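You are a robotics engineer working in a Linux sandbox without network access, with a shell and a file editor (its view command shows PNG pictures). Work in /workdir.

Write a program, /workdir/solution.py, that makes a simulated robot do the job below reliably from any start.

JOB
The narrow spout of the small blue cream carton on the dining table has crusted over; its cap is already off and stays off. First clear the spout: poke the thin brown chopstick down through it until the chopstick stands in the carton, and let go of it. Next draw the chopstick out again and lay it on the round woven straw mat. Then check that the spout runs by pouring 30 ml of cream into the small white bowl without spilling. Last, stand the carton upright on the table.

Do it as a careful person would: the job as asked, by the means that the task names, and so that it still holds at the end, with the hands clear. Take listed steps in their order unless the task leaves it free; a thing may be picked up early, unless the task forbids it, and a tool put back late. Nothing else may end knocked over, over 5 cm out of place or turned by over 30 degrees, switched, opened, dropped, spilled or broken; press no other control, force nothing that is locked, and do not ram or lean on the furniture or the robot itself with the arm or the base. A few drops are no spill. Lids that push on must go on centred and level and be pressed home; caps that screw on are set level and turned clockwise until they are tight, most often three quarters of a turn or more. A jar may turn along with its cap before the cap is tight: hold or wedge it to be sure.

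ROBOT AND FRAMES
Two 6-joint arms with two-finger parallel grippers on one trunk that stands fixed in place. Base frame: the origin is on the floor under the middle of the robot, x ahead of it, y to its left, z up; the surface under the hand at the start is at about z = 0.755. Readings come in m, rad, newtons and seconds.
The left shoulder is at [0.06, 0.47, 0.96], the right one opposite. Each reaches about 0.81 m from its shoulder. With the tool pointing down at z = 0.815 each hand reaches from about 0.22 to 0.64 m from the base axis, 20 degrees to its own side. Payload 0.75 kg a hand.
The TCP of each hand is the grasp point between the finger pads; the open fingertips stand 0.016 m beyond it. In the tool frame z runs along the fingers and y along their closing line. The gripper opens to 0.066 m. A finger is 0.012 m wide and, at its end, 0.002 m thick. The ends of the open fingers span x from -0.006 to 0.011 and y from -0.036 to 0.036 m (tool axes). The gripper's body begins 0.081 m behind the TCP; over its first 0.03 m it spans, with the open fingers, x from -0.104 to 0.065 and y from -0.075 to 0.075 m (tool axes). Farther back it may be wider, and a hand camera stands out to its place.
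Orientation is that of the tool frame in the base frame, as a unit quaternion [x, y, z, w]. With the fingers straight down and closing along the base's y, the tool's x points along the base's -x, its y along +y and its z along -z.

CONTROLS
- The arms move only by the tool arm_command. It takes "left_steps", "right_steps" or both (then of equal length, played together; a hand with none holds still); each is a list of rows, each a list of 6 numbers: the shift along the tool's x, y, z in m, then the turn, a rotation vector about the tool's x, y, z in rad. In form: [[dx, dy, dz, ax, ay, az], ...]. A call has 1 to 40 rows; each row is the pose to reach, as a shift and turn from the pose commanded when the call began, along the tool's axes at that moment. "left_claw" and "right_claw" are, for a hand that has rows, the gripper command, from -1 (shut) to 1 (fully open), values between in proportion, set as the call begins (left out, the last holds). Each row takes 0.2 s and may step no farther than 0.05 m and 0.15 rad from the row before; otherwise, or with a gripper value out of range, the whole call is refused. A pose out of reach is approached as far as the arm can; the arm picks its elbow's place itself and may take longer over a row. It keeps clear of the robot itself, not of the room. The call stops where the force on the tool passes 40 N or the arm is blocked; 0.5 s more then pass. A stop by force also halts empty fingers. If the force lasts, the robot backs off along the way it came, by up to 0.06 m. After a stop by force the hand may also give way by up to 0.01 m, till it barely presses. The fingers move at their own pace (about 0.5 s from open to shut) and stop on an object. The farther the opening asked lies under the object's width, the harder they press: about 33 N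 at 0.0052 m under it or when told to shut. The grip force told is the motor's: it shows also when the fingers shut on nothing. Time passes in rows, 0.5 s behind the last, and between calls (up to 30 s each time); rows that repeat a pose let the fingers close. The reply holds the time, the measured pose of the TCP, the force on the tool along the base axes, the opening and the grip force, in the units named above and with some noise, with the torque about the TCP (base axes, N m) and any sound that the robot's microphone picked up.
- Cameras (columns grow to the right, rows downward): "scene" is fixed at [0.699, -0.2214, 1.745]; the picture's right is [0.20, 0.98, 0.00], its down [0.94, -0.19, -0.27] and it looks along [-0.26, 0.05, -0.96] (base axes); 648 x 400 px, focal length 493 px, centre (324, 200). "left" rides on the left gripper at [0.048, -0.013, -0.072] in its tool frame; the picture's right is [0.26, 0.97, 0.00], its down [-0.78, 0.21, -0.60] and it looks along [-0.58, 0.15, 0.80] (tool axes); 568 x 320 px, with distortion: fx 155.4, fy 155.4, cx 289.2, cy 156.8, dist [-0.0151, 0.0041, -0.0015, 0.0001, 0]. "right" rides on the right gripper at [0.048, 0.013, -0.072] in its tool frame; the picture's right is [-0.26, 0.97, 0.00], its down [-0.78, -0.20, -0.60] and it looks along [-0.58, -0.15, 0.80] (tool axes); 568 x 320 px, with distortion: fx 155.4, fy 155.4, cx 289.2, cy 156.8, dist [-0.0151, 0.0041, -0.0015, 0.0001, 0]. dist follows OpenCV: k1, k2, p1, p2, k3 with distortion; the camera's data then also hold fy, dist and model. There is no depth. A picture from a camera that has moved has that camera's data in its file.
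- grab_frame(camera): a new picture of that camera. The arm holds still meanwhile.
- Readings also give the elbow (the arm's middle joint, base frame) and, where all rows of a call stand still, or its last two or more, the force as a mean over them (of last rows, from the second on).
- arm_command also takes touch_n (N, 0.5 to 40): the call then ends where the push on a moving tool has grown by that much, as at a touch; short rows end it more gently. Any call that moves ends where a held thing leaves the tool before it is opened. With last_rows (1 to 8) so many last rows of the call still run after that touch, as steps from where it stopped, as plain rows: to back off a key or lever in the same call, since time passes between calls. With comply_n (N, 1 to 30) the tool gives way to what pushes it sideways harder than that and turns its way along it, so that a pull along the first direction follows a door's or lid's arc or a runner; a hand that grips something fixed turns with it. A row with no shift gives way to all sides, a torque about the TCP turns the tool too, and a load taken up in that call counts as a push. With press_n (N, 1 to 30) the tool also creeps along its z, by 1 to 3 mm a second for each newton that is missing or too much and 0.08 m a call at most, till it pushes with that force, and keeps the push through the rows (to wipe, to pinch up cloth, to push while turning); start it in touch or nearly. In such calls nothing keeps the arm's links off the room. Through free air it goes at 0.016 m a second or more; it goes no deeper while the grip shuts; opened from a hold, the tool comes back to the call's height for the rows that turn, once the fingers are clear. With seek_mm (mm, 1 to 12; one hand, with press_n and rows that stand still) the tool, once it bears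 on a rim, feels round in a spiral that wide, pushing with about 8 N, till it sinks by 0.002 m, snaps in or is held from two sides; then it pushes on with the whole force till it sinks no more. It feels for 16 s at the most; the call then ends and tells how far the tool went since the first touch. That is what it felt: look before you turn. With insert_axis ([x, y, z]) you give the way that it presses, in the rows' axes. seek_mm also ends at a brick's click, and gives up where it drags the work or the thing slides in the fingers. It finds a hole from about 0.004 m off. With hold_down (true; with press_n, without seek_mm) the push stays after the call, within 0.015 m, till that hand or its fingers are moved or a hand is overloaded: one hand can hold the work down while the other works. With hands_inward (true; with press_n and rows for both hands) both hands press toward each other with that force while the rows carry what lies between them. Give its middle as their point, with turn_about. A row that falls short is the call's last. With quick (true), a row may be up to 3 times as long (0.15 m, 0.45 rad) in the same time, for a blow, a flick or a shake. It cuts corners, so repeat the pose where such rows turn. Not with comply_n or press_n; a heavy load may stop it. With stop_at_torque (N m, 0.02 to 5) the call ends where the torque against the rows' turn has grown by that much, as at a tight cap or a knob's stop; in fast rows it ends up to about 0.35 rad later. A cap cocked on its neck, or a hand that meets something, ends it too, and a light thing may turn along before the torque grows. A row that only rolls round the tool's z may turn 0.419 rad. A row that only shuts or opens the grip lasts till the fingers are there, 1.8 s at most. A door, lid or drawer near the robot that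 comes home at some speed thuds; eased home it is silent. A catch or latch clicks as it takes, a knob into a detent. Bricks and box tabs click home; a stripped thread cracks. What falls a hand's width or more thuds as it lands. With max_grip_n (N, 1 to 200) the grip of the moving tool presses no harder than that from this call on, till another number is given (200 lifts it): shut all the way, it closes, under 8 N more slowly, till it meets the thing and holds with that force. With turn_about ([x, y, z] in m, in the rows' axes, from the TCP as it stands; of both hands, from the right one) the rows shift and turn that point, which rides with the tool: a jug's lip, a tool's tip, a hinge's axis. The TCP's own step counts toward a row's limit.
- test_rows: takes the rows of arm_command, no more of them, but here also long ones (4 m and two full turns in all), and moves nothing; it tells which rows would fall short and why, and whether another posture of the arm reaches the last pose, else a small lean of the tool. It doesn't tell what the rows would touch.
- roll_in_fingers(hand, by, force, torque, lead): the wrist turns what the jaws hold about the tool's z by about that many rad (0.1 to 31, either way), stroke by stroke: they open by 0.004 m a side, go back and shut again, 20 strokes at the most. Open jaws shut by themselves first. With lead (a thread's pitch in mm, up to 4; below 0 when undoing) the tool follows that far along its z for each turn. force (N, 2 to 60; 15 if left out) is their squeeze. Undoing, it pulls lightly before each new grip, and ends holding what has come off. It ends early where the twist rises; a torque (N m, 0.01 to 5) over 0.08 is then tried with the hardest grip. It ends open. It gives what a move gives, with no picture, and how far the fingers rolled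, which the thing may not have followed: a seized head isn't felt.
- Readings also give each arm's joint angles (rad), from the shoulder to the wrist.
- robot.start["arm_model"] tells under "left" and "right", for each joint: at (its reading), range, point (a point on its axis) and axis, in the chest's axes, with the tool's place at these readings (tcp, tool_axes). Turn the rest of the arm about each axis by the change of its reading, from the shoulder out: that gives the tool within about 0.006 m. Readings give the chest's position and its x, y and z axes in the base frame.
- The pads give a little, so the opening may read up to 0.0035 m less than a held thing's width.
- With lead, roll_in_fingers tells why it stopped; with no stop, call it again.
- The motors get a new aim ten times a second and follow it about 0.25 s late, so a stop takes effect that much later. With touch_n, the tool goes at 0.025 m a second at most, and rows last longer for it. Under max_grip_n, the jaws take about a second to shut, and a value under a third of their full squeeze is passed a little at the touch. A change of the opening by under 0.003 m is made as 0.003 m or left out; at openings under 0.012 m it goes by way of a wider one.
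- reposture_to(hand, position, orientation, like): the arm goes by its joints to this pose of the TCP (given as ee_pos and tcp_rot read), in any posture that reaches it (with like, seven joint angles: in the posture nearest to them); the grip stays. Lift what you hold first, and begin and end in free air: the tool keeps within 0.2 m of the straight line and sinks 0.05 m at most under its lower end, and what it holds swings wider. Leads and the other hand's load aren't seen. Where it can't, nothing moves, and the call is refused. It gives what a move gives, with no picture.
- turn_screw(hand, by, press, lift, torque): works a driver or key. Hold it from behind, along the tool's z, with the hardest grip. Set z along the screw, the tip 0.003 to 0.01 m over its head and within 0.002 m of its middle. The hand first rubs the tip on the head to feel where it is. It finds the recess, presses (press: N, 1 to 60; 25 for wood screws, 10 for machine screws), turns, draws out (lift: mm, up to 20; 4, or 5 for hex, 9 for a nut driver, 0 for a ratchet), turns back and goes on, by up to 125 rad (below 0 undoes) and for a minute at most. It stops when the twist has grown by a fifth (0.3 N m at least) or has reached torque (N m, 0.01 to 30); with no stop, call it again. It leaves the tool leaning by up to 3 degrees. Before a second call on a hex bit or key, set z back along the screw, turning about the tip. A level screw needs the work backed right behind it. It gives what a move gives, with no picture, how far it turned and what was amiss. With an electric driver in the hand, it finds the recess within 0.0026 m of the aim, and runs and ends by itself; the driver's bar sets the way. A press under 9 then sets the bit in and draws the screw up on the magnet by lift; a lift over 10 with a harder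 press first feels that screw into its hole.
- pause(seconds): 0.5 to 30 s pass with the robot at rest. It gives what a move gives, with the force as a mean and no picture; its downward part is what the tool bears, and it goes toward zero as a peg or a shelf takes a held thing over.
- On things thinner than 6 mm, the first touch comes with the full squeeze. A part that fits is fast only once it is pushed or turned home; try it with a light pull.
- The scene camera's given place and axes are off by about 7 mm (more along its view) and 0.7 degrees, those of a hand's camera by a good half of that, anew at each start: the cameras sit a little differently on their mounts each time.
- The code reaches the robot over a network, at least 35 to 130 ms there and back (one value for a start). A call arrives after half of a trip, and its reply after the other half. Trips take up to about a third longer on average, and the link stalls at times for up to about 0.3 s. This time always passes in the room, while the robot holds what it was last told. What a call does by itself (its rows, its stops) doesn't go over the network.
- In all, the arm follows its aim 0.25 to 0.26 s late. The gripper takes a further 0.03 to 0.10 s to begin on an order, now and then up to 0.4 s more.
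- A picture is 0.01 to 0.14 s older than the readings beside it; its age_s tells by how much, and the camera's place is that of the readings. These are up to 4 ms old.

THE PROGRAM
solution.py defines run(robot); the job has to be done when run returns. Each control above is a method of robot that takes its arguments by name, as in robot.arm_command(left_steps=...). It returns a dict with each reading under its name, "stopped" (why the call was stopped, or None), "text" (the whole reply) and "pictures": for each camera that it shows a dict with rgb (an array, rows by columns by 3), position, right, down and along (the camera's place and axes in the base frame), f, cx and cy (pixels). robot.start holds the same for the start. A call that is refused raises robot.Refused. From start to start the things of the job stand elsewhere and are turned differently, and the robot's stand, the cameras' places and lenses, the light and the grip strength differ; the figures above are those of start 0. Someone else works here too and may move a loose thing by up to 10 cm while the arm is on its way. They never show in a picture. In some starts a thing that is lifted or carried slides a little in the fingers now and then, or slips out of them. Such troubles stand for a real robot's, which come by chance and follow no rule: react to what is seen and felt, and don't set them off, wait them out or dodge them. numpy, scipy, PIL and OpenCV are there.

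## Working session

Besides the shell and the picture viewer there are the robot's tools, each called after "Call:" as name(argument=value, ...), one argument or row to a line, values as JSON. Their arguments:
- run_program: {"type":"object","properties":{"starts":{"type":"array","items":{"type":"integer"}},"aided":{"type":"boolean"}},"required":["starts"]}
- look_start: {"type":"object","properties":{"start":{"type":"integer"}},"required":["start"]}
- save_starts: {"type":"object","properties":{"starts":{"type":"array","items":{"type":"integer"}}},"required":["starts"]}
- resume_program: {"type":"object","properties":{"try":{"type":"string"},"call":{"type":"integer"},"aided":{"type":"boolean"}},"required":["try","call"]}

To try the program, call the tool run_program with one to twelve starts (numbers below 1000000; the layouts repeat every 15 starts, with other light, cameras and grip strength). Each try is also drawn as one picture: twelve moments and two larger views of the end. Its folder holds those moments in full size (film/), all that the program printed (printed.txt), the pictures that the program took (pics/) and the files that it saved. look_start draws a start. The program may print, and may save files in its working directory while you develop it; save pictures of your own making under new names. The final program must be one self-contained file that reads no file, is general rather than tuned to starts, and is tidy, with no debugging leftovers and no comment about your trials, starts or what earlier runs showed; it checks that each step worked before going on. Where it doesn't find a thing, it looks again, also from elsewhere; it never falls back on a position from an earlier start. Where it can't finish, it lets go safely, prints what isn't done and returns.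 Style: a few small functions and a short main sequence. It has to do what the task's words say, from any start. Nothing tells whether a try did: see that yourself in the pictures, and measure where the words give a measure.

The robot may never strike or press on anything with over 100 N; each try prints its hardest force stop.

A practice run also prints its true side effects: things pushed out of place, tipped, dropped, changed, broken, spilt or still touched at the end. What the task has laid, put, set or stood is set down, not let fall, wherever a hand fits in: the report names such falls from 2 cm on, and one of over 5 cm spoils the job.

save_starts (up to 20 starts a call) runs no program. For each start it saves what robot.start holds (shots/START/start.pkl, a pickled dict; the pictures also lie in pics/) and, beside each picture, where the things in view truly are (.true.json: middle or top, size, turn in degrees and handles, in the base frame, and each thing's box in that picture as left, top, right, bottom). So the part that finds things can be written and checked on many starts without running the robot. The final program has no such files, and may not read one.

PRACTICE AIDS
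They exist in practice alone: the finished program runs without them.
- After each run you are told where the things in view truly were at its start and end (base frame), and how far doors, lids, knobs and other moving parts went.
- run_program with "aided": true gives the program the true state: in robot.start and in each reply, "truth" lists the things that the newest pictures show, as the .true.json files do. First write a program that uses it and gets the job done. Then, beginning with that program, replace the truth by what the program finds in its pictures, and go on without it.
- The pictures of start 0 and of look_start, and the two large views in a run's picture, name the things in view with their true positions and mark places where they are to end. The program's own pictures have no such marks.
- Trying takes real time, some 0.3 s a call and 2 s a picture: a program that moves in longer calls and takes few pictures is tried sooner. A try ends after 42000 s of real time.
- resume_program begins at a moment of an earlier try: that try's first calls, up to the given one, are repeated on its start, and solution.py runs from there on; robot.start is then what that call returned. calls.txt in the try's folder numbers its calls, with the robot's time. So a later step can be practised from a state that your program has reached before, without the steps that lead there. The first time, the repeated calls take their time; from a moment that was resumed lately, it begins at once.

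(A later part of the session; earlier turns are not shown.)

```bash
cd /workdir && cat src/d_job.py; cat dev/wrap.py; ls dev
```

```text
# ------------------------------------------------------------------------------- taking and leaving

TABLE_SPOTS = grid(np.arange(0.38, 0.63, 0.04), np.arange(-0.5, 0, 0.04), [TABLE])


def approach(cell, plans, look, touch):
    """Go to where the best plan begins and look from there, until the plan suits what is seen."""
    arm = cell.right
    plan = cell.choose(arm, plans(), touch)
    for _ in range(4):
        cell.travel(arm, plan.q)
        look()
        plan = cell.choose(arm, plans(), touch)
        if np.abs(plan.q - arm.q).max() < 0.25:
            cell.way_out = plan.path[0]
            return plan.path
    raise Failure('things keep changing their places')


def take(cell, name, plans, opening, newtons):
    """Grip a thing and carry it clear. A plan leads from afar to near it, to the grip and on."""
    arm = cell.right
    arm.grip(opening)
    afar, near, grip, *onward = approach(cell, plans, lambda: cell.find(name, 'right', 'scene', 'left'),
                                         (name, 'table'))
    arm.reach(afar, near)
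    grip = move(cell.confirm(name, cell.look('right', 'scene', 'left'))) @ grip
    arm.reach(grip, pace=0.6)
    arm.grip(0, newtons)
    if arm.opening < LEAST_WIDTH[name]:
        raise Failure(f'the fingers missed the {name}')
    hold = inv(grip) @ cell.poses[name]
    cell.load, cell.origin, cell.hold = name, cell.poses[name], hold @ turn(X, pi * (hold[:3, 2] @ hold[:3, 3] > 0))
    cell.way_out = onward[-1]
    arm.follow(*onward, pace=0.7)
    cell.way_out = None


def leave(cell, path, opening):
    """Lower the held thing to its place, let go and back away. A path leads from afar there and away."""
    arm, (afar, place, *away) = cell.right, path
    arm.reach(afar, move(0.008 * Z) @ place, pace=0.7)
    arm.follow(place, pace=0.2)
    cell.feel()
    cell.load, cell.way_out = None, away[0]
    arm.grip(opening)
    arm.follow(*away, pace=0.7)
    cell.way_out = None


# ---------------------------------------------------------------------------------------- chopstick
# Its pose has z toward the gripped end; slant is its long part's angle from the fingers, away from the camera.

def level_grip(heading, slant):
    """The turn of the tool in which a chopstick held at a slant lies level, pointing along a heading."""
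    return aim(heading, abs(slant), pi * (slant < 0))


def threaded(cell, stick, way, out):
    """A chopstick turned to lie along a way through the spout, its tip that far out of it."""
    pose = swing(stick[:3, 2], way) @ stick
    pose[:3, 3] = cell.poses['carton'][:3, 3] + SPOUT * Z + (out + STICK_HALF) * way / norm(way)
    return pose


def off_spout(cell):
    """How far the chopstick's axis passes from the middle of the spout."""
    return norm((inv(cell.poses['stick']) @ cell.poses['carton'] @ [0, 0, SPOUT, 1])[:2])


def stands(cell):
    stick = cell.poses['stick']
    return stick[2, 2] > 0.9 and off_spout(cell) < 0.012 and stick[2, 3] < TABLE + SPOUT


def lying_grips(cell, slants):
    """Plans to pick up the lying chopstick near one end, at the first slant that will do."""
    for end, (rank, slant), along in product((0, pi), enumerate(radians(slants)), (0.085, 0.065, 0.045)):
        stick = cell.poses['stick'] @ turn(X, end)
        point = stick[:3, 3] + along * stick[:3, 2]
        point[2] = TABLE + STICK_RADIUS + MAT_TOP * (cell.from_mat(point) < MAT_RADIUS)
        depth = 0.016 - (STICK_RADIUS - 0.006 * abs(np.cos(slant))) / abs(np.sin(slant))
        grip = move(point) @ level_grip(bearing(-stick[:3, 2]), slant) @ move(-depth * Z)
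        afar = move(0.13 * Z) @ grip
        yield Plan(0.15 * rank + 5 * (0.085 - along), [afar, move(0.025 * Z) @ grip, grip, afar])


def standing_grips(cell):
    """Plans to take the standing chopstick by its top and draw it out, leaning it toward the shoulder."""
    stick = cell.poses['stick']
    outward = bearing(stick[:3, 3] - cell.right.shoulder)
    leaning = aim(outward, radians(-105))[:3, 2]
    drawn = [threaded(cell, stick, stick[:3, 2] + share * (leaning - stick[:3, 2]), out)
             for share, out in ((0.3, -0.08), (0.65, -0.03), (1, 0.03))]
    for pitch, aside in product((50, 40, 30), range(-60, 61, 10)):
        grip = (move(stick[:3, 3] + 0.09 * stick[:3, 2]) @ swing(Z, stick[:3, 2])
                @ aim(outward + radians(aside), radians(pitch), pi) @ move(-0.007 * Z))
        yield Plan((50 - pitch) / 60 + abs(aside) / 300, [grip @ move(-0.07 * Z), grip @ move(-0.03 * Z), grip,
                                                         *drawn @ inv(stick) @ grip])


def poke_plans(cell):
    """Plans to lower the held chopstick through the spout to the carton's floor and back away, best
    from the right, which leaves room for the left hand."""
    for spin in np.arange(0, 2 * pi, pi / 12):
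        afar, place = (threaded(cell, turn(Z, spin), Z, out) @ inv(cell.hold)
                       for out in (0.05, CARTON_FLOOR + 0.002 - SPOUT))
        yield Plan(abs(bearing(place[:3, 2]) - 1.4) / 4, [afar, place, place @ move(-0.06 * Z)])


def lay_plans(cell, spots, cost):
    """Plans to lay the held chopstick level on one of the spots; cost rates where its ends come to lie."""
    slant = np.arctan2(cell.hold[0, 2], -cell.hold[2, 2])
    for spot, heading in product(spots, np.arange(0, 2 * pi, pi / 18)):
        tool = level_grip(heading, slant)
        stick, fingers = tool @ cell.hold, carried(tool, FINGER_BALLS)
        place = move(spot - [*stick[:2, 3], (fingers[:, 2] - fingers[:, 3]).min() - 0.001]) @ tool
        away = place @ move(-0.03 * Z)
        yield Plan(cost(spot + np.outer([-STICK_HALF, STICK_HALF], stick[:3, 2])),
                   [move(0.1 * Z) @ place, place, away, move(0.08 * Z) @ away])


def mat_plans(cell):
    def cost(ends):
        return 2 * cell.from_mat(ends.mean(0)) + 20 * max(0, *(cell.from_mat(end) - 0.13 for end in ends))

    middle = cell.poses['mat'][:3, 3] + MAT_TOP * Z
    inward = aim(bearing(cell.right.shoulder - middle), 0)[:3, 2]
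    return lay_plans(cell, middle + np.outer([0, 0.01, 0.02, 0.03, 0.05, 0.07, 0.1], inward), cost)


def spout_posts(cell, heading):
    """Plans for the left hand's camera to look down at the spout along about a heading."""
    spout = move(cell.poses['carton'][:3, 3] + SPOUT * Z)
    for aside, dip, distance, swivel in product(range(-40, 41, 10), (34, 26), (0.21, 0.26, 0.32, 0.4), (0, -30, 30)):
        way = radians(heading + aside)
        eye = (spout @ aim(way, radians(dip)) @ move(-distance * Z))[:3, 3]
        yield Plan(abs(aside) / 80 + (34 - dip) / 50 + 2 * (distance - 0.21) + abs(swivel) / 400,
                   [move(eye) @ aim(way + radians(swivel), radians(dip + 5)) @ move(-HAND_CAMERA)])


def watch_spout(cell):
    """Measure the held chopstick against the spout's hole, from two sides with the left hand's camera."""
    views = []
    for heading in (-25, -95):
        cell.travel(cell.left, cell.choose(cell.left, spout_posts(cell, heading)).q)
        views += cell.look('left')
    if not cell.locate('carton', views + cell.look('scene')):
        cell.find('carton', 'scene')
        return
    seen, spout = cell.settle('spout', views, cell.poses['carton'], np.repeat([0.003, 0], 3))
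    if seen > SEEN:
        cell.poses['carton'][:2, 3] = spout[:2, 3]
    if not cell.track(views, ends=True):
        raise Failure('the chopstick does not show in the hand')


def thread_stick(cell):
    """Line the held chopstick up over the spout and push its tip in; gives the tip's height over the table."""
    arm = cell.right
    for _ in range(4):
        arm.reach(threaded(cell, cell.poses['stick'], Z, 0.012) @ inv(cell.hold), pace=0.6)
        watch_spout(cell)
        if not 0.002 < off_spout(cell) < 0.015:
            break
    if off_spout(cell) > 0.003:
        raise Failure('the chopstick misses the spout')
    arm.follow(move(-0.034 * Z) @ arm.tool(), pace=0.4)
    views = cell.look('left', 'scene')
    cell.confirm('carton', views)
    cell.track(views, ends=True)
    return cell.poses['stick'][2, 3] - STICK_HALF - TABLE


def poke_spout(cell):
    """stand the chopstick in the carton"""
    if not cell.load:
        cell.find('stick', 'scene', 'left', 'right')
        if stands(cell):
            return
        cell.park(cell.left)
        take(cell, 'stick', lambda: lying_grips(cell, (-90, -70, 90, 65, -50)), 0.034, 200)
    approach(cell, lambda: poke_plans(cell), lambda: watch_spout(cell), ('carton',))
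    height = thread_stick(cell)
    if height > SPOUT - 0.011 or off_spout(cell) > 0.009:
        raise Failure('the chopstick does not go into the spout')
    place = move((CARTON_FLOOR + 0.002 - height) * Z) @ cell.right.tool()
    leave(cell, [cell.right.tool(), place, place @ move(-0.06 * Z)], FULL_OPENING)
    cell.robot.pause(seconds=1)
    cell.find('stick', 'left', 'right', 'scene')
    if not stands(cell):
        raise Failure('the chopstick does not stand in the carton')


def lay_stick(cell):
    """draw the chopstick out and lay it on the mat"""
    def look():
        cell.find('mat', 'scene', 'left', 'right')
        cell.track(cell.look('scene', 'left'))

    if not cell.load:
        cell.find('stick', 'scene', 'left', 'right')
        take(cell, 'stick', lambda: standing_grips(cell) if stands(cell) else lying_grips(cell, (45, 65, -90)),
             0.05, 200)
        cell.track(cell.look('left', 'scene'))
    cell.park(cell.left)
    leave(cell, approach(cell, lambda: mat_plans(cell), look, ('table',)), 0.03)
    cell.park(cell.right)
    cell.find('stick', 'scene', 'left', 'right')
    if cell.poses['stick'][2, 3] > TABLE + 0.02 or cell.from_mat(cell.poses['stick'][:3, 3]) > 0.11:
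        raise Failure('the chopstick does not lie on the mat')


# ------------------------------------------------------------------------------------------- carton

# The cream in the bowl: ml, and the height and radius of its surface.
POOL = np.array([[1, 0.008, 0.016], [4.5, 0.012, 0.021], [12.2, 0.0165, 0.027], [22.8, 0.0205, 0.031],
                 [29.5, 0.0226, 0.0327], [38, 0.025, 0.0344], [51, 0.0284, 0.0356], [80, 0.035, 0.0372]])
DRY_TILT, LAST_TILT = radians(66), radians(102)
ML_PER_RAD = 550


def roll_for(tool, hold, tilt):
    """The roll of the hand that gives the held carton a tilt."""
    rolls = np.linspace(0.9, -0.9, 91)
    return np.interp(tilt, np.arccos((tool @ turn(Z, rolls) @ hold)[:, 2, 2]), rolls)


def pour_paths(cell, hold):
    """Ways to pour, each with its cost: the tool with the carton upright beside the bowl, then with the
    spout over the bowl at the least and the greatest tilt. The hand's camera looks into the bowl."""
    bowl = cell.poses['bowl'][:3, 3]
    for aside, swerve in product(range(-40, 61, 10), (0, -25, 25)):
        heading = bearing(bowl - cell.right.shoulder) + radians(aside)
        upright, way = turn(Z, heading - bearing(inv(hold)[:3, 2])), aim(heading + radians(70), 0)[:3, 2]
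        beside = move(bowl - 0.105 * way + 0.05 * Z) @ turn(Z, radians(swerve)) @ upright @ inv(hold)
        level = move(bowl + 0.094 * Z) @ turn(np.cross(Z, way), radians(88)) @ upright @ move(-SPOUT * Z) @ inv(hold)
        tipped = level @ turn(Z, roll_for(level, hold, [DRY_TILT, LAST_TILT]))
        yield abs(aside) / 400 + abs(swerve) / 300, [beside, *tipped]


def carton_grips(cell):
    """Plans to take the carton by two sides near its top, such that the hand can go on to pour."""
    carton = cell.poses['carton']
    for face, pitch in product(range(4), (15, 28, 40)):
        grip = carton @ turn(Z, face * pi / 2) @ move(0.1 * Z) @ aim(0, radians(pitch), pi)
        near = grip @ move(-0.06 * Z)
        for cost, later in pour_paths(cell, inv(grip) @ carton):
            yield Plan(cost + (pitch - 15) / 100, [move(0.05 * Z) @ near, near, grip, move(0.05 * Z) @ grip], later)


def carry_to_bowl(cell):
    """Carry the carton to where it stands upright beside the bowl; gives the pose in which to begin."""
    arm = cell.right
    for _ in range(4):
        cell.find('bowl', 'scene', 'right', 'left')
        cell.track(cell.look('right'))
        here, plans = arm.tool(), []
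        for cost, (beside, *later) in pour_paths(cell, cell.hold):
            plans.append(Plan(cost, [here, beside], later))
            plans.append(Plan(cost + 0.2, [here, move(0.03 * Z) @ here, move(0.03 * Z) @ beside, beside], later))
        plan = cell.choose(arm, plans, ('table',), [arm.flip])
        there = norm(gap(here, plan.path[-1])[:3]) < 0.02
        arm.follow(*plan.path[-1 if there else 1:], pace=0.7)
        if there:
            return plan.later[0]
    raise Failure('the bowl keeps changing its place')


def gauge(cell, wait):
    """The ml of cream that the hand's camera sees in the bowl, by the size of its bright surface."""
    view, = cell.look('right', wait=wait)
    cell.track([view])
    seen, bowl = cell.settle('bowl', [view], cell.poses['bowl'], np.array([0.01, 0.01, 0.002, 0, 0, 0]))
    cell.poses['bowl'] = move(TABLE * Z - bowl[2, 3] * Z) @ bowl
    if seen < SEEN or norm((bowl - cell.poses['carton'] @ move(SPOUT * Z))[:2, 3]) > 0.025:
        raise Failure('the bowl is not under the spout')
    volumes, spokes = np.arange(2, 80, 0.25), ring(1, 0, 72)[:, 0]
    heights, radii = (np.interp(volumes, POOL[:, 0], column)[:, None, None] for column in POOL.T[1:])
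    image = view.tinted('bowl', (0.33, 0.33, 0.33))
    inside, outside = (sample(image, view.project(bowl[:3, 3] + heights * Z + (radii + step) * spokes, view.eye()))
                       for step in (-0.0006, 0.0006))
    edge = np.nansum(np.clip(inside - outside, -8, 8), 1) / (np.isfinite(inside - outside).sum(1) + 10)
    edge = gaussian_filter1d(edge, 3)
    return volumes[edge.argmax()] if edge.max() > 2.5 else 0


def tip(cell, tilt, seconds):
    """Tilt the carton by the wrist alone and let some time pass; gives the ml then seen in the bowl."""
    arm = cell.right
    arm.roll(arm.q[5] + roll_for(arm.tool(), cell.hold, tilt))
    return gauge(cell, seconds)


def pour_cream(cell):
    """pour 30 ml of cream into the bowl"""
    arm = cell.right
    if not cell.load:
        cell.park(cell.left)
        for name in ('carton', 'bowl'):
            cell.find(name, 'scene', 'left', 'right')
        take(cell, 'carton', lambda: carton_grips(cell), FULL_OPENING, 14)
    begin = carry_to_bowl(cell)
    cell.way_out = arm.tool()
    arm.reach(begin)
    cell.tilt = max(cell.tilt, DRY_TILT)
    while tip(cell, cell.tilt, 1.5) < 4 and cell.tilt < LAST_TILT:
        cell.tilt += radians(1.5)
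    while cell.tilt < LAST_TILT:
        for _ in range(3):
            flowing = tip(cell, cell.tilt, 1)
            if flowing > 0.6 * WANTED_ML:                               # a pool that is still filling looks small
                break
        poured = max(tip(cell, cell.tilt - radians(7), 3), flowing - 3)
        if poured > WANTED_ML - 2:
            tip(cell, DRY_TILT, 1)
            arm.follow(cell.way_out)
            cell.way_out = None
            return
        cell.tilt += (WANTED_ML - poured) / ML_PER_RAD
    raise Failure('too little cream comes out of the spout')


def set_down_plans(cell):
    """Plans to stand the held carton where it came from, or else on another free spot."""
    here = cell.right.tool()
    for spot in [cell.origin[:3, 3], *TABLE_SPOTS]:
        place = move(spot - cell.origin[:3, 3] - 0.001 * Z) @ cell.origin @ inv(cell.hold)
        away = place @ move(-0.06 * Z)
        if cell.from_mat(spot) > MAT_RADIUS + 0.03 or np.allclose(spot, cell.origin[:3, 3]):
            for rise in (0, 0.03):
                over = [move(rise * Z) @ here, move((0.05 + rise) * Z) @ place]
                yield Plan(norm(spot - cell.origin[:3, 3]) + 5 * rise, [here, *over, place, away, move(0.05 * Z) @ away])


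def stand_carton(cell):
    """stand the carton upright on the table"""
    arm = cell.right
    if cell.load:
        for _ in range(2):
            cell.track(cell.look('right'))
            _, *over, place, near, afar = cell.choose(arm, set_down_plans(cell), ('table',), [arm.flip]).path
            arm.follow(*over, pace=0.7)
        cell.way_out = over[-1]
        leave(cell, [over[-1], place, near, afar], FULL_OPENING)
    cell.find('carton', 'right', 'scene', 'left')
    cell.park(arm)


# ------------------------------------------------------------------------------------------ the job

def recover(cell):
    """After a failure, take the right hand out of any tight spot and open it if it is empty."""
    arm = cell.right
    with suppress(Failure):
        cell.look(wait=1)
    if not cell.load:
        arm.grip(max(arm.opening, 0.034))
    way_out, cell.way_out = cell.way_out, None
    if way_out is not None:
        arm.follow(way_out, pace=0.7)


def attempt(cell, step):
    """Carry out a step, beginning anew after a failure. Gives the last failure, or None once it is done."""
    trouble = None
    for _ in range(5):
        try:
            if trouble:
                recover(cell)
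            step(cell)
            return None
        except (Failure, cell.robot.Refused) as failure:
            trouble = failure
    return trouble


def let_go(cell):
    """Put down whatever is still held and take both hands away."""
    recover(cell)
    if cell.load == 'carton':
        stand_carton(cell)
    elif cell.load:
        leave(cell, approach(cell, lambda: lay_plans(cell, TABLE_SPOTS[::3], lambda ends: 0), cell.feel, ('table',)), 0.03)
    for arm in cell.arms.values():
        cell.park(arm)


def find_things(cell):
    """find the things on the table"""
    cell.survey()


def run(robot):
    cell = Cell(robot)
    steps = [find_things, poke_spout, lay_stick, pour_cream, stand_carton]
    for done, step in enumerate(steps):
        trouble = attempt(cell, step)
        if trouble:
            attempt(cell, let_go)
            print(f'Gave up: {trouble}. Not done:', '; '.join(step.__doc__ for step in steps[done:]))
            return


# ---- dev wrapper
import pickle as _pk, traceback as _tb, time as _tm
np.set_printoptions(precision=4, suppress=True, linewidth=170)
_run = run
_CASES, _OUT, _CELL, _DUMP = [], [], [], False
def _say(*a, loud=False):
    _OUT.append(' '.join(map(str, a)))
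    if loud: print(_OUT[-1][:150])
class _Rec:
    def __init__(s, robot):
        s._r = robot; s.start = robot.start; s.Refused = robot.Refused; s.log = []; s.truth = {}
        for t in robot.start.get('truth') or []: s.truth[t['name']] = t
    def __getattr__(s, name):
        def call(**kw):
            try: r = getattr(s._r, name)(**kw)
            except s._r.Refused as e:
                s.log.append((name, kw, None)); _say(len(s.log), 'REFUSED', name, e, loud=True); raise
            s.log.append((name, kw, r))
            if r.get('stopped'): _say(len(s.log), 'STOPPED', r['stopped'], loud=True)
            for t in r.get('truth') or []: s.truth[t['name']] = t
            return r
        return call
def run(robot):
    rec = _Rec(robot)
    try:
        _run(rec)
        if _DUMP and _OUT and 'stand_carton DONE' in _OUT[-1]: _dump(_CELL[0])
    except Exception: _tb.print_exc(); _say(_tb.format_exc())
    _say('cpu', _tm.process_time(), 'calls', len(rec.log))
    _pk.dump((rec.start, rec.log, _CASES), open('log.pkl', 'wb')); open('verbose.txt', 'w').write('\n'.join(_OUT) + '\n')
_init = View.__init__
def _vinit(s, cell, camera): _init(s, cell, camera); s.call = len(cell.robot.log)
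View.__init__ = _vinit
def _case(c, kind, name, views):
    _CASES.append(dict(kind=kind, name=name, call=len(c.robot.log), views=[(v.call, v.camera, v.postures) for v in views], poses=dict(c.poses), load=c.load, hold=c.hold,
                       errors={k: e.copy() for k, e in c.errors.items()}, truth=dict(c.robot.truth)))
_STEPS = ('poke_spout', 'lay_stick', 'pour_cream', 'stand_carton', 'find_things', 'let_go')
def _spy(cls, name, fmt, pre=None):
    f = getattr(cls, name) if isinstance(cls, type) else cls[name]
    def g(*a, **k):
        if pre: pre(*a)
        try: r = f(*a, **k)
        except Failure as e:
            if name in _STEPS: _say(len(a[0].robot.log), 'FAILURE', name, e, loud=True)
            raise
        t = fmt(r, *a)
        if t: _say(len(a[0].robot.log), name, t)
        return r
    g.__doc__ = f.__doc__
    if isinstance(cls, type): setattr(cls, name, g)
    else: cls[name] = g
_NM = {'mat': 'woven place mat', 'bowl': 'ramekin', 'carton': 'heavy cream carton', 'stick': 'chopstick', 'cap': 'lid', 'spout': 'heavy cream carton'}
def _tr(c, n, p):
    t = c.robot.truth.get(_NM[n])
    if not t: return ''
    mid = p[:3, 3] + p[:3, 2] * {'mat': .002, 'bowl': .021, 'carton': .0665, 'stick': 0, 'cap': .0055, 'spout': .0665}[n]
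    return 'err %s tilt %s' % (((mid - t['centre']) * 1e3).round(0), t.get('tilt'))
_spy(Cell, 'locate', lambda r, *a: None, lambda c, n, v, *a: _case(c, 'locate', n, v))
_spy(Cell, 'track', lambda r, *a: None, lambda c, v, *a: _case(c, 'track', c.load, v))
_spy(Cell, 'settle', lambda r, c, n, v, *a: None if (n != 'stick' and len(v) == 1 and r[0] > .35) else '%s %.2f %s z %s %s' % (n, r[0], r[1][:3, 3], r[1][:3, 2].round(2), _tr(c, n, r[1])))
_spy(Cell, 'choose', lambda r, c, arm, *a: '%s cost %.2f q %s' % (arm.side, r.cost, r.q.round(2)))
def _rel(c):
    t = c.robot.truth
    return np.round(1e3 * (np.subtract(t['chopstick']['centre'], t[_NM['carton']]['centre']) - [0, 0, .0665 + .11])) if t else ''
_spy(globals(), 'watch_spout', lambda r, c: 'miss %.4f est %s true %s hold %s %s' % (off_spout(c), np.round(1e3 * (c.poses['stick'][:3, 3] - c.poses['carton'][:3, 3] - [0, 0, .243]), 1), _rel(c), c.hold[:3, 3], c.hold[:3, 2]))
_spy(globals(), 'thread_stick', lambda r, c: 'in %.4f miss %.4f true %s' % (r - SPOUT, off_spout(c), _rel(c)))
_spy(globals(), 'take', lambda r, c, n, *a: '%s width %.4f' % (n, c.right.opening))
_spy(globals(), 'tip', lambda r, c, t, s: 'to %.1f is %.1f ml %.1f t %.0f' % (np.degrees(t), np.degrees(np.arccos(c.poses['carton'][2, 2])), r, c.right.reading['t']))
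for _n in _STEPS: _spy(globals(), _n, lambda r, c: 'DONE t %.0f' % c.right.reading['t'])

_spy(globals(), 'find_things', lambda r, c: _CELL.append(c))
def _dump(cell):
    arm, b = cell.right, cell.poses['bowl'][:3, 3]
    def plans():
        for aside, side, pitch, roll in product(range(-30, 31, 10), (1, -1), (80, 65, 50), (0, pi)):
            h = bearing(b - arm.shoulder) + radians(aside)
            grip = move(b + side * .041 * aim(h + pi / 2, 0)[:3, 2] + .040 * Z) @ aim(h, radians(pitch), roll)
            up = move(.13 * Z) @ grip; p = move(up[:3, 3])
            yield Plan(abs(aside) / 100 + (80 - pitch) / 100, [move(.08 * Z) @ grip, grip, up], [p @ aim(h, radians(pitch), roll) @ turn(Z, 0)])
    arm.grip(.02); pl = cell.choose(arm, plans(), ('bowl',)); cell.travel(arm, pl.q); arm.reach(*pl.path[:2]); arm.grip(0); arm.follow(pl.path[2], pace=.6)
    _say('bowl grip', arm.opening)
    q = arm.ordered.copy(); q[1:3] = .1, 1.5; best = None
    def down(q): return -(arm.links(q)[2] @ inv(pl.path[1]))[2, 2]
    g = np.tile(q, (1, 1)).repeat(13 * 13 * 7, 0); g[:, 3:] = grid(np.linspace(-3, 3, 13), np.linspace(-1.5, 1.5, 7), np.linspace(-3, 3, 13))
    g = [x for x in g if down(x) > .75 and abs(x[4]) > .2 and arm.links(x)[2][2, 3] > .9]
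    goal = min(g, key=lambda x: np.abs(x - arm.q).sum() + 3 * (arm.links(x)[2][2, 3] - .9))
    arm.play(arm.sweep(arm.ordered, goal)); cell.robot.pause(seconds=8); _say('dumped', down(goal), arm.opening)
ana.py
arm2.py
base.py
calib0.py
calib1.py
design.py
designL.py
k2.py
k3.py
k4.py
k5.py
kin.py
mont.py
off.py
p1.py
p2.py
p3.py
p4.py
p5.py
p6.py
p7.py
p8.py
pool0.py
pool1.py
rep.pkl
replay.py
runs
shots
src017
sub.py
t1.py
t10.py
t11.py
t12.py
t13.py
t2.py
t3.py
t4.py
t5.py
t6.py
t7.py
t8.py
t9.py
true0.pkl
true3.pkl
true8.pkl
u1.py
u10.py
u11.py
u12.py
u2.py
u3.py
u4.py
u5.py
u6.py
u7.py
u8.py
u9.py
wrap.py
```

Call:
run_program(
  starts=[0,3,1,4],
  aided=true,
)

```text
start 0: the program ran to its end; ended at 488 s after 331 calls; force stops 0; side effects: ramekin tipped; spilled 31 ml or g; ramekin was pushed out of place; ramekin is still touched; something was spilt; picture: runs/019_start0/film.png
truly, at the start (base frame, m): chopstick middle [0.433, -0.293, 0.758], turned 137.0 degrees; woven place mat middle [0.505, 0.043, 0.757], turned -36.0 degrees; heavy cream carton middle [0.531, -0.181, 0.821], turned 91.0 degrees; ramekin middle [0.636, -0.379, 0.776], turned -65.0 degrees; dining table top [0.6, -0.15, 0.755], turned 90.0 degrees; lid middle [0.55, -0.42, 0.76], turned 90.0 degrees
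truly, at the end (base frame, m): chopstick middle [0.514, 0.046, 0.762], turned 119.0 degrees; cream carton top [0.526, -0.18, 0.759], turned 90.0 degrees; woven place mat middle [0.505, 0.043, 0.757], turned -36.0 degrees; heavy cream carton middle [0.526, -0.18, 0.821], turned 90.0 degrees; ramekin middle [0.487, -0.605, 1.394], turned 76.0 degrees; dining table top [0.6, -0.15, 0.755], turned 90.0 degrees

start 3: the program ran to its end; ended at 202 s after 200 calls; force stops 0; side effects: none; picture: runs/019_start3/film.png
truly, at the start (base frame, m): chopstick middle [0.426, -0.323, 0.758], turned 159.0 degrees; woven place mat middle [0.524, 0.1, 0.757], turned 72.0 degrees; heavy cream carton middle [0.405, -0.111, 0.821], turned -177.0 degrees; ramekin middle [0.612, -0.315, 0.776], turned -8.0 degrees; dining table top [0.55, -0.15, 0.755], turned 90.0 degrees; lid middle [0.5, -0.42, 0.76], turned 90.0 degrees
truly, at the end (base frame, m): chopstick middle [0.426, -0.323, 0.758], turned 159.0 degrees; woven place mat middle [0.524, 0.1, 0.757], turned 72.0 degrees; heavy cream carton middle [0.405, -0.111, 0.821], turned -177.0 degrees; ramekin middle [0.612, -0.315, 0.776], turned -8.0 degrees; dining table top [0.55, -0.15, 0.755], turned 90.0 degrees
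89 FAILURE poke_spout things keep changing their places
116 FAILURE poke_spout things keep changing their places
143 FAILURE poke_spout things keep changing their places
170 FAILURE poke_spout things keep changing their places
197 FAILURE poke_spout things keep changing their places
Gave up: things keep changing their places. Not done: stand the chopstick in the carton; draw the chopstick out and lay it on the mat; pour 30 ml of cream into the bowl; stand the carton upright on the table

start 1: the program ran to its end; ended at 473 s after 346 calls; force stops 0; side effects: ramekin tipped; spilled 30 ml or g; ramekin was pushed out of place; ramekin is still touched; something was spilt; picture: runs/019_start1/film.png
truly, at the start (base frame, m): chopstick middle [0.423, -0.239, 0.758], turned -177.0 degrees; cream carton top [0.63, -0.089, 0.759], turned 40.0 degrees; woven place mat middle [0.55, 0.135, 0.757], turned 144.0 degrees; heavy cream carton middle [0.63, -0.089, 0.821], turned 40.0 degrees; ramekin middle [0.631, -0.24, 0.776], turned -36.0 degrees; dining table top [0.55, -0.15, 0.755], turned 90.0 degrees; lid middle [0.5, -0.42, 0.76], turned 90.0 degrees
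truly, at the end (base frame, m): chopstick middle [0.547, 0.134, 0.762], turned -60.0 degrees; cream carton top [0.482, -0.229, 0.759], turned 40.0 degrees; woven place mat middle [0.55, 0.135, 0.757], turned 144.0 degrees; heavy cream carton middle [0.482, -0.229, 0.821], turned 40.0 degrees; ramekin middle [0.534, -0.233, 1.403], turned 66.0 degrees; dining table top [0.55, -0.15, 0.755], turned 90.0 degrees

start 4: the program ran to its end; ended at 229 s after 142 calls; force stops 0; side effects: none; picture: runs/019_start4/film.png
truly, at the start (base frame, m): chopstick middle [0.444, -0.207, 0.758], turned 70.0 degrees; cream carton top [0.663, -0.183, 0.759], turned 138.0 degrees; woven place mat middle [0.583, 0.13, 0.757], turned 131.0 degrees; heavy cream carton middle [0.663, -0.183, 0.821], turned 138.0 degrees; ramekin middle [0.439, -0.332, 0.776], turned 79.0 degrees; dining table top [0.6, -0.15, 0.755], turned 90.0 degrees; lid middle [0.55, -0.42, 0.76], turned 90.0 degrees
truly, at the end (base frame, m): chopstick middle [0.619, -0.498, 0.758], turned 0.0 degrees; cream carton top [0.663, -0.183, 0.759], turned 138.0 degrees; woven place mat middle [0.583, 0.13, 0.757], turned 131.0 degrees; heavy cream carton middle [0.663, -0.183, 0.821], turned 138.0 degrees; ramekin middle [0.439, -0.332, 0.776], turned 79.0 degrees; dining table top [0.6, -0.15, 0.755], turned 90.0 degrees; lid middle [0.55, -0.42, 0.76], turned 90.0 degrees
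92 FAILURE poke_spout the chopstick does not show in the hand
102 FAILURE poke_spout the chopstick does not show in the hand
112 FAILURE poke_spout the chopstick does not show in the hand
122 FAILURE poke_spout the chopstick does not show in the hand
132 FAILURE poke_spout the chopstick does not show in the hand
Gave up: the chopstick does not show in the hand. Not done: stand the chopstick in the carton; draw the chopstick out and lay it on the mat; pour 30 ml of cream into the bowl; stand the carton upright on the table
```

```bash
cd /workdir; cat runs/019_start3/verbose.txt | head -60; echo; cat runs/019_start4/verbose.txt | head -90
```

```text
64 settle stick 0.60 [ 0.4269 -0.3213  0.7575] z [0.36 0.93 0.  ] err [ 1.  2. -0.] tilt 0
64 find_things DONE t 114
68 settle stick 0.39 [ 0.427  -0.3213  0.758 ] z [0.36 0.93 0.  ] err [ 1.  2. -0.] tilt 0
69 choose right cost 0.00 q [ 0.51  0.43  1.5   0.02  1.24 -0.67]
74 settle stick 0.39 [ 0.427  -0.3213  0.758 ] z [0.36 0.93 0.  ] err [ 1.  2. -0.] tilt 0
74 choose right cost 0.00 q [ 0.51  0.43  1.5   0.02  1.24 -0.67]
79 settle stick 0.38 [ 0.427  -0.3213  0.758 ] z [0.36 0.93 0.  ] err [1. 2. 0.] tilt 0
79 choose right cost 0.00 q [ 0.51  0.43  1.5   0.02  1.24 -0.67]
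84 settle stick 0.38 [ 0.427  -0.3213  0.758 ] z [0.37 0.93 0.  ] err [ 1.  2. -0.] tilt 0
84 choose right cost 0.00 q [ 0.51  0.43  1.5   0.02  1.24 -0.67]
89 settle stick 0.37 [ 0.427  -0.3213  0.758 ] z [0.36 0.93 0.  ] err [1. 2. 0.] tilt 0
89 choose right cost 0.00 q [ 0.51  0.43  1.5   0.02  1.24 -0.67]
89 FAILURE poke_spout things keep changing their places
95 settle stick 0.39 [ 0.427  -0.3213  0.758 ] z [0.36 0.93 0.  ] err [ 1.  2. -0.] tilt 0
96 choose right cost 0.00 q [ 0.51  0.43  1.5   0.02  1.24 -0.67]
101 settle stick 0.38 [ 0.427  -0.3213  0.758 ] z [0.37 0.93 0.  ] err [1. 2. 0.] tilt 0
101 choose right cost 0.00 q [ 0.51  0.43  1.5   0.02  1.24 -0.67]
106 settle stick 0.39 [ 0.427  -0.3213  0.758 ] z [0.36 0.93 0.  ] err [ 1.  2. -0.] tilt 0
106 choose right cost 0.00 q [ 0.51  0.43  1.5   0.02  1.24 -0.67]
111 settle stick 0.38 [ 0.427  -0.3213  0.758 ] z [0.36 0.93 0.  ] err [1. 2. 0.] tilt 0
111 choose right cost 0.00 q [ 0.51  0.43  1.5   0.02  1.24 -0.67]
116 settle stick 0.38 [ 0.427  -0.3213  0.758 ] z [0.36 0.93 0.  ] err [ 1.  2. -0.] tilt 0
116 choose right cost 0.00 q [ 0.51  0.43  1.5   0.02  1.24 -0.67]
116 FAILURE poke_spout things keep changing their places
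122 settle stick 0.37 [ 0.427  -0.3213  0.758 ] z [0.36 0.93 0.  ] err [1. 2. 0.] tilt 0
123 choose right cost 0.00 q [ 0.51  0.43  1.5   0.02  1.24 -0.67]
128 settle stick 0.38 [ 0.427  -0.3213  0.758 ] z [0.36 0.93 0.  ] err [ 1.  2. -0.] tilt 0
128 choose right cost 0.00 q [ 0.51  0.43  1.5   0.02  1.24 -0.67]
133 settle stick 0.39 [ 0.427  -0.3213  0.758 ] z [0.36 0.93 0.  ] err [1. 2. 0.] tilt 0
133 choose right cost 0.00 q [ 0.51  0.43  1.5   0.02  1.24 -0.67]
138 settle stick 0.38 [ 0.427  -0.3213  0.758 ] z [0.37 0.93 0.  ] err [ 1.  2. -0.] tilt 0
138 choose right cost 0.00 q [ 0.51  0.43  1.5   0.02  1.24 -0.67]
143 settle stick 0.38 [ 0.427  -0.3213  0.758 ] z [0.36 0.93 0.  ] err [1. 2. 0.] tilt 0
143 choose right cost 0.00 q [ 0.51  0.43  1.5   0.02  1.24 -0.67]
143 FAILURE poke_spout things keep changing their places
149 settle stick 0.38 [ 0.427  -0.3213  0.758 ] z [0.36 0.93 0.  ] err [ 1.  2. -0.] tilt 0
150 choose right cost 0.00 q [ 0.51  0.43  1.5   0.02  1.24 -0.67]
155 settle stick 0.38 [ 0.427  -0.3213  0.758 ] z [0.36 0.93 0.  ] err [ 1.  2. -0.] tilt 0
155 choose right cost 0.00 q [ 0.51  0.43  1.5   0.02  1.24 -0.67]
160 settle stick 0.39 [ 0.427  -0.3213  0.758 ] z [0.36 0.93 0.  ] err [ 1.  2. -0.] tilt 0
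160 choose right cost 0.00 q [ 0.51  0.43  1.5   0.02  1.24 -0.67]
165 settle stick 0.38 [ 0.427  -0.3213  0.758 ] z [0.36 0.93 0.  ] err [ 1.  2. -0.] tilt 0
165 choose right cost 0.00 q [ 0.51  0.43  1.5   0.02  1.24 -0.67]
170 settle stick 0.38 [ 0.427  -0.3213  0.758 ] z [0.36 0.93 0.  ] err [1. 2. 0.] tilt 0
170 choose right cost 0.00 q [ 0.51  0.43  1.5   0.02  1.24 -0.67]
170 FAILURE poke_spout things keep changing their places
176 settle stick 0.40 [ 0.427  -0.3213  0.758 ] z [0.36 0.93 0.  ] err [1. 2. 0.] tilt 0
177 choose right cost 0.00 q [ 0.51  0.43  1.5   0.02  1.24 -0.67]
182 settle stick 0.38 [ 0.427  -0.3213  0.758 ] z [0.36 0.93 0.  ] err [ 1.  2. -0.] tilt 0
182 choose right cost 0.00 q [ 0.51  0.43  1.5   0.02  1.24 -0.67]
187 settle stick 0.37 [ 0.427  -0.3213  0.758 ] z [0.36 0.93 0.  ] err [1. 2. 0.] tilt 0
187 choose right cost 0.00 q [ 0.51  0.43  1.5   0.02  1.24 -0.67]
192 settle stick 0.38 [ 0.427  -0.3213  0.758 ] z [0.36 0.93 0.  ] err [ 1.  2. -0.] tilt 0
192 choose right cost 0.00 q [ 0.51  0.43  1.5   0.02  1.24 -0.67]
197 settle stick 0.38 [ 0.4271 -0.3213  0.758 ] z [0.36 0.93 0.  ] err [ 1.  2. -0.] tilt 0
197 choose right cost 0.00 q [ 0.51  0.43  1.5   0.02  1.24 -0.67]
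197 FAILURE poke_spout things keep changing their places
200 let_go DONE t 202
cpu 19.481556555 calls 200

64 settle stick 0.85 [ 0.4495 -0.2073  0.7569] z [ 0.94 -0.33  0.  ] err [ 5. -0. -1.] tilt 0
64 find_things DONE t 132
68 settle stick 0.79 [ 0.4474 -0.2072  0.7571] z [ 0.94 -0.33  0.  ] err [ 3. -0. -1.] tilt 0
70 choose right cost 0.00 q [ 0.75  0.32  1.68  0.01  1.16 -2.  ]
75 settle stick 0.64 [ 0.4477 -0.2062  0.7584] z [ 0.94 -0.34  0.  ] err [4. 1. 0.] tilt 0
75 choose right cost 0.00 q [ 0.76  0.33  1.67  0.01  1.16 -2.  ]
80 settle stick 0.54 [ 0.4496 -0.2069  0.7583] z [ 0.94 -0.34  0.  ] err [6. 0. 0.] tilt 0
83 take stick width 0.0047
83 choose right cost 0.02 q [ 0.15  0.81  0.73  1.57  1.19 -1.5 ]
84 choose left cost 0.38 q [-1.07  0.84  0.66  0.73  0.87 -0.9 ]
87 choose left cost 0.71 q [-0.59  0.88  0.59 -0.28  0.68  0.31]
92 settle carton 0.51 [ 0.6668 -0.1824  0.755 ] z [0. 0. 1.] err [4. 1. 0.] tilt 0
92 settle spout 0.00 [ 0.6668 -0.1824  0.755 ] z [0. 0. 1.] err [4. 1. 0.] tilt 0
92 settle stick 0.00 [ 0.6889 -0.1217  1.0893] z [-0.22 -0.81  0.54] err [23. 63. 37.] tilt 90
92 FAILURE poke_spout the chopstick does not show in the hand
93 choose right cost 0.02 q [ 0.14  0.81  0.73  1.57  1.19 -1.5 ]
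94 choose left cost 0.38 q [-1.07  0.85  0.65  0.73  0.87 -0.9 ]
97 choose left cost 0.71 q [-0.59  0.88  0.59  2.86 -0.66 -2.83]
102 settle carton 0.50 [ 0.6668 -0.1823  0.755 ] z [0. 0. 1.] err [4. 1. 0.] tilt 0
102 settle spout 0.00 [ 0.6668 -0.1823  0.755 ] z [0. 0. 1.] err [4. 1. 0.] tilt 0
102 settle stick 0.00 [ 0.6892 -0.1217  1.0888] z [-0.22 -0.81  0.54] err [23. 63. 38.] tilt 90
102 FAILURE poke_spout the chopstick does not show in the hand
103 choose right cost 0.02 q [ 0.14  0.81  0.73  1.57  1.19 -1.5 ]
104 choose left cost 0.38 q [-1.07  0.85  0.65  0.73  0.87 -0.9 ]
107 choose left cost 0.71 q [-0.59  0.88  0.59  2.86 -0.66 -2.83]
112 settle carton 0.51 [ 0.6668 -0.1823  0.755 ] z [0. 0. 1.] err [4. 1. 0.] tilt 0
112 settle spout 0.00 [ 0.6668 -0.1823  0.755 ] z [0. 0. 1.] err [4. 1. 0.] tilt 0
112 settle stick 0.00 [ 0.6893 -0.1217  1.0858] z [-0.22 -0.81  0.54] err [23. 63. 38.] tilt 90
112 FAILURE poke_spout the chopstick does not show in the hand
113 choose right cost 0.02 q [ 0.14  0.81  0.73  1.57  1.19 -1.5 ]
114 choose left cost 0.38 q [-1.07  0.85  0.65  0.73  0.87 -0.9 ]
117 choose left cost 0.71 q [-0.59  0.88  0.59  2.86 -0.66 -2.83]
122 settle carton 0.50 [ 0.6667 -0.1822  0.755 ] z [0. 0. 1.] err [4. 1. 0.] tilt 0
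122 settle spout 0.00 [ 0.6667 -0.1822  0.755 ] z [0. 0. 1.] err [4. 1. 0.] tilt 0
122 settle stick 0.00 [ 0.6898 -0.1217  1.0859] z [-0.22 -0.81  0.54] err [24. 63. 38.] tilt 90
122 FAILURE poke_spout the chopstick does not show in the hand
123 choose right cost 0.02 q [ 0.14  0.81  0.73  1.57  1.19 -1.5 ]
124 choose left cost 0.38 q [-1.07  0.84  0.66  0.73  0.87 -0.9 ]
127 choose left cost 0.71 q [-0.59  0.88  0.6   2.86 -0.66 -2.83]
132 settle carton 0.50 [ 0.6668 -0.1821  0.755 ] z [0. 0. 1.] err [4. 1. 0.] tilt 0
132 settle spout 0.00 [ 0.6668 -0.1821  0.755 ] z [0. 0. 1.] err [4. 1. 0.] tilt 0
132 settle stick 0.00 [ 0.6895 -0.1211  1.0868] z [-0.22 -0.81  0.54] err [24. 64. 39.] tilt 90
132 FAILURE poke_spout the chopstick does not show in the hand
133 choose right cost 0.00 q [ 0.09  0.85  0.84  0.01  1.47 -1.43]
134 choose right cost 0.00 q [ 0.09  0.85  0.84  0.01  1.47 -1.43]
142 let_go DONE t 229
cpu 20.705942164 calls 142
```

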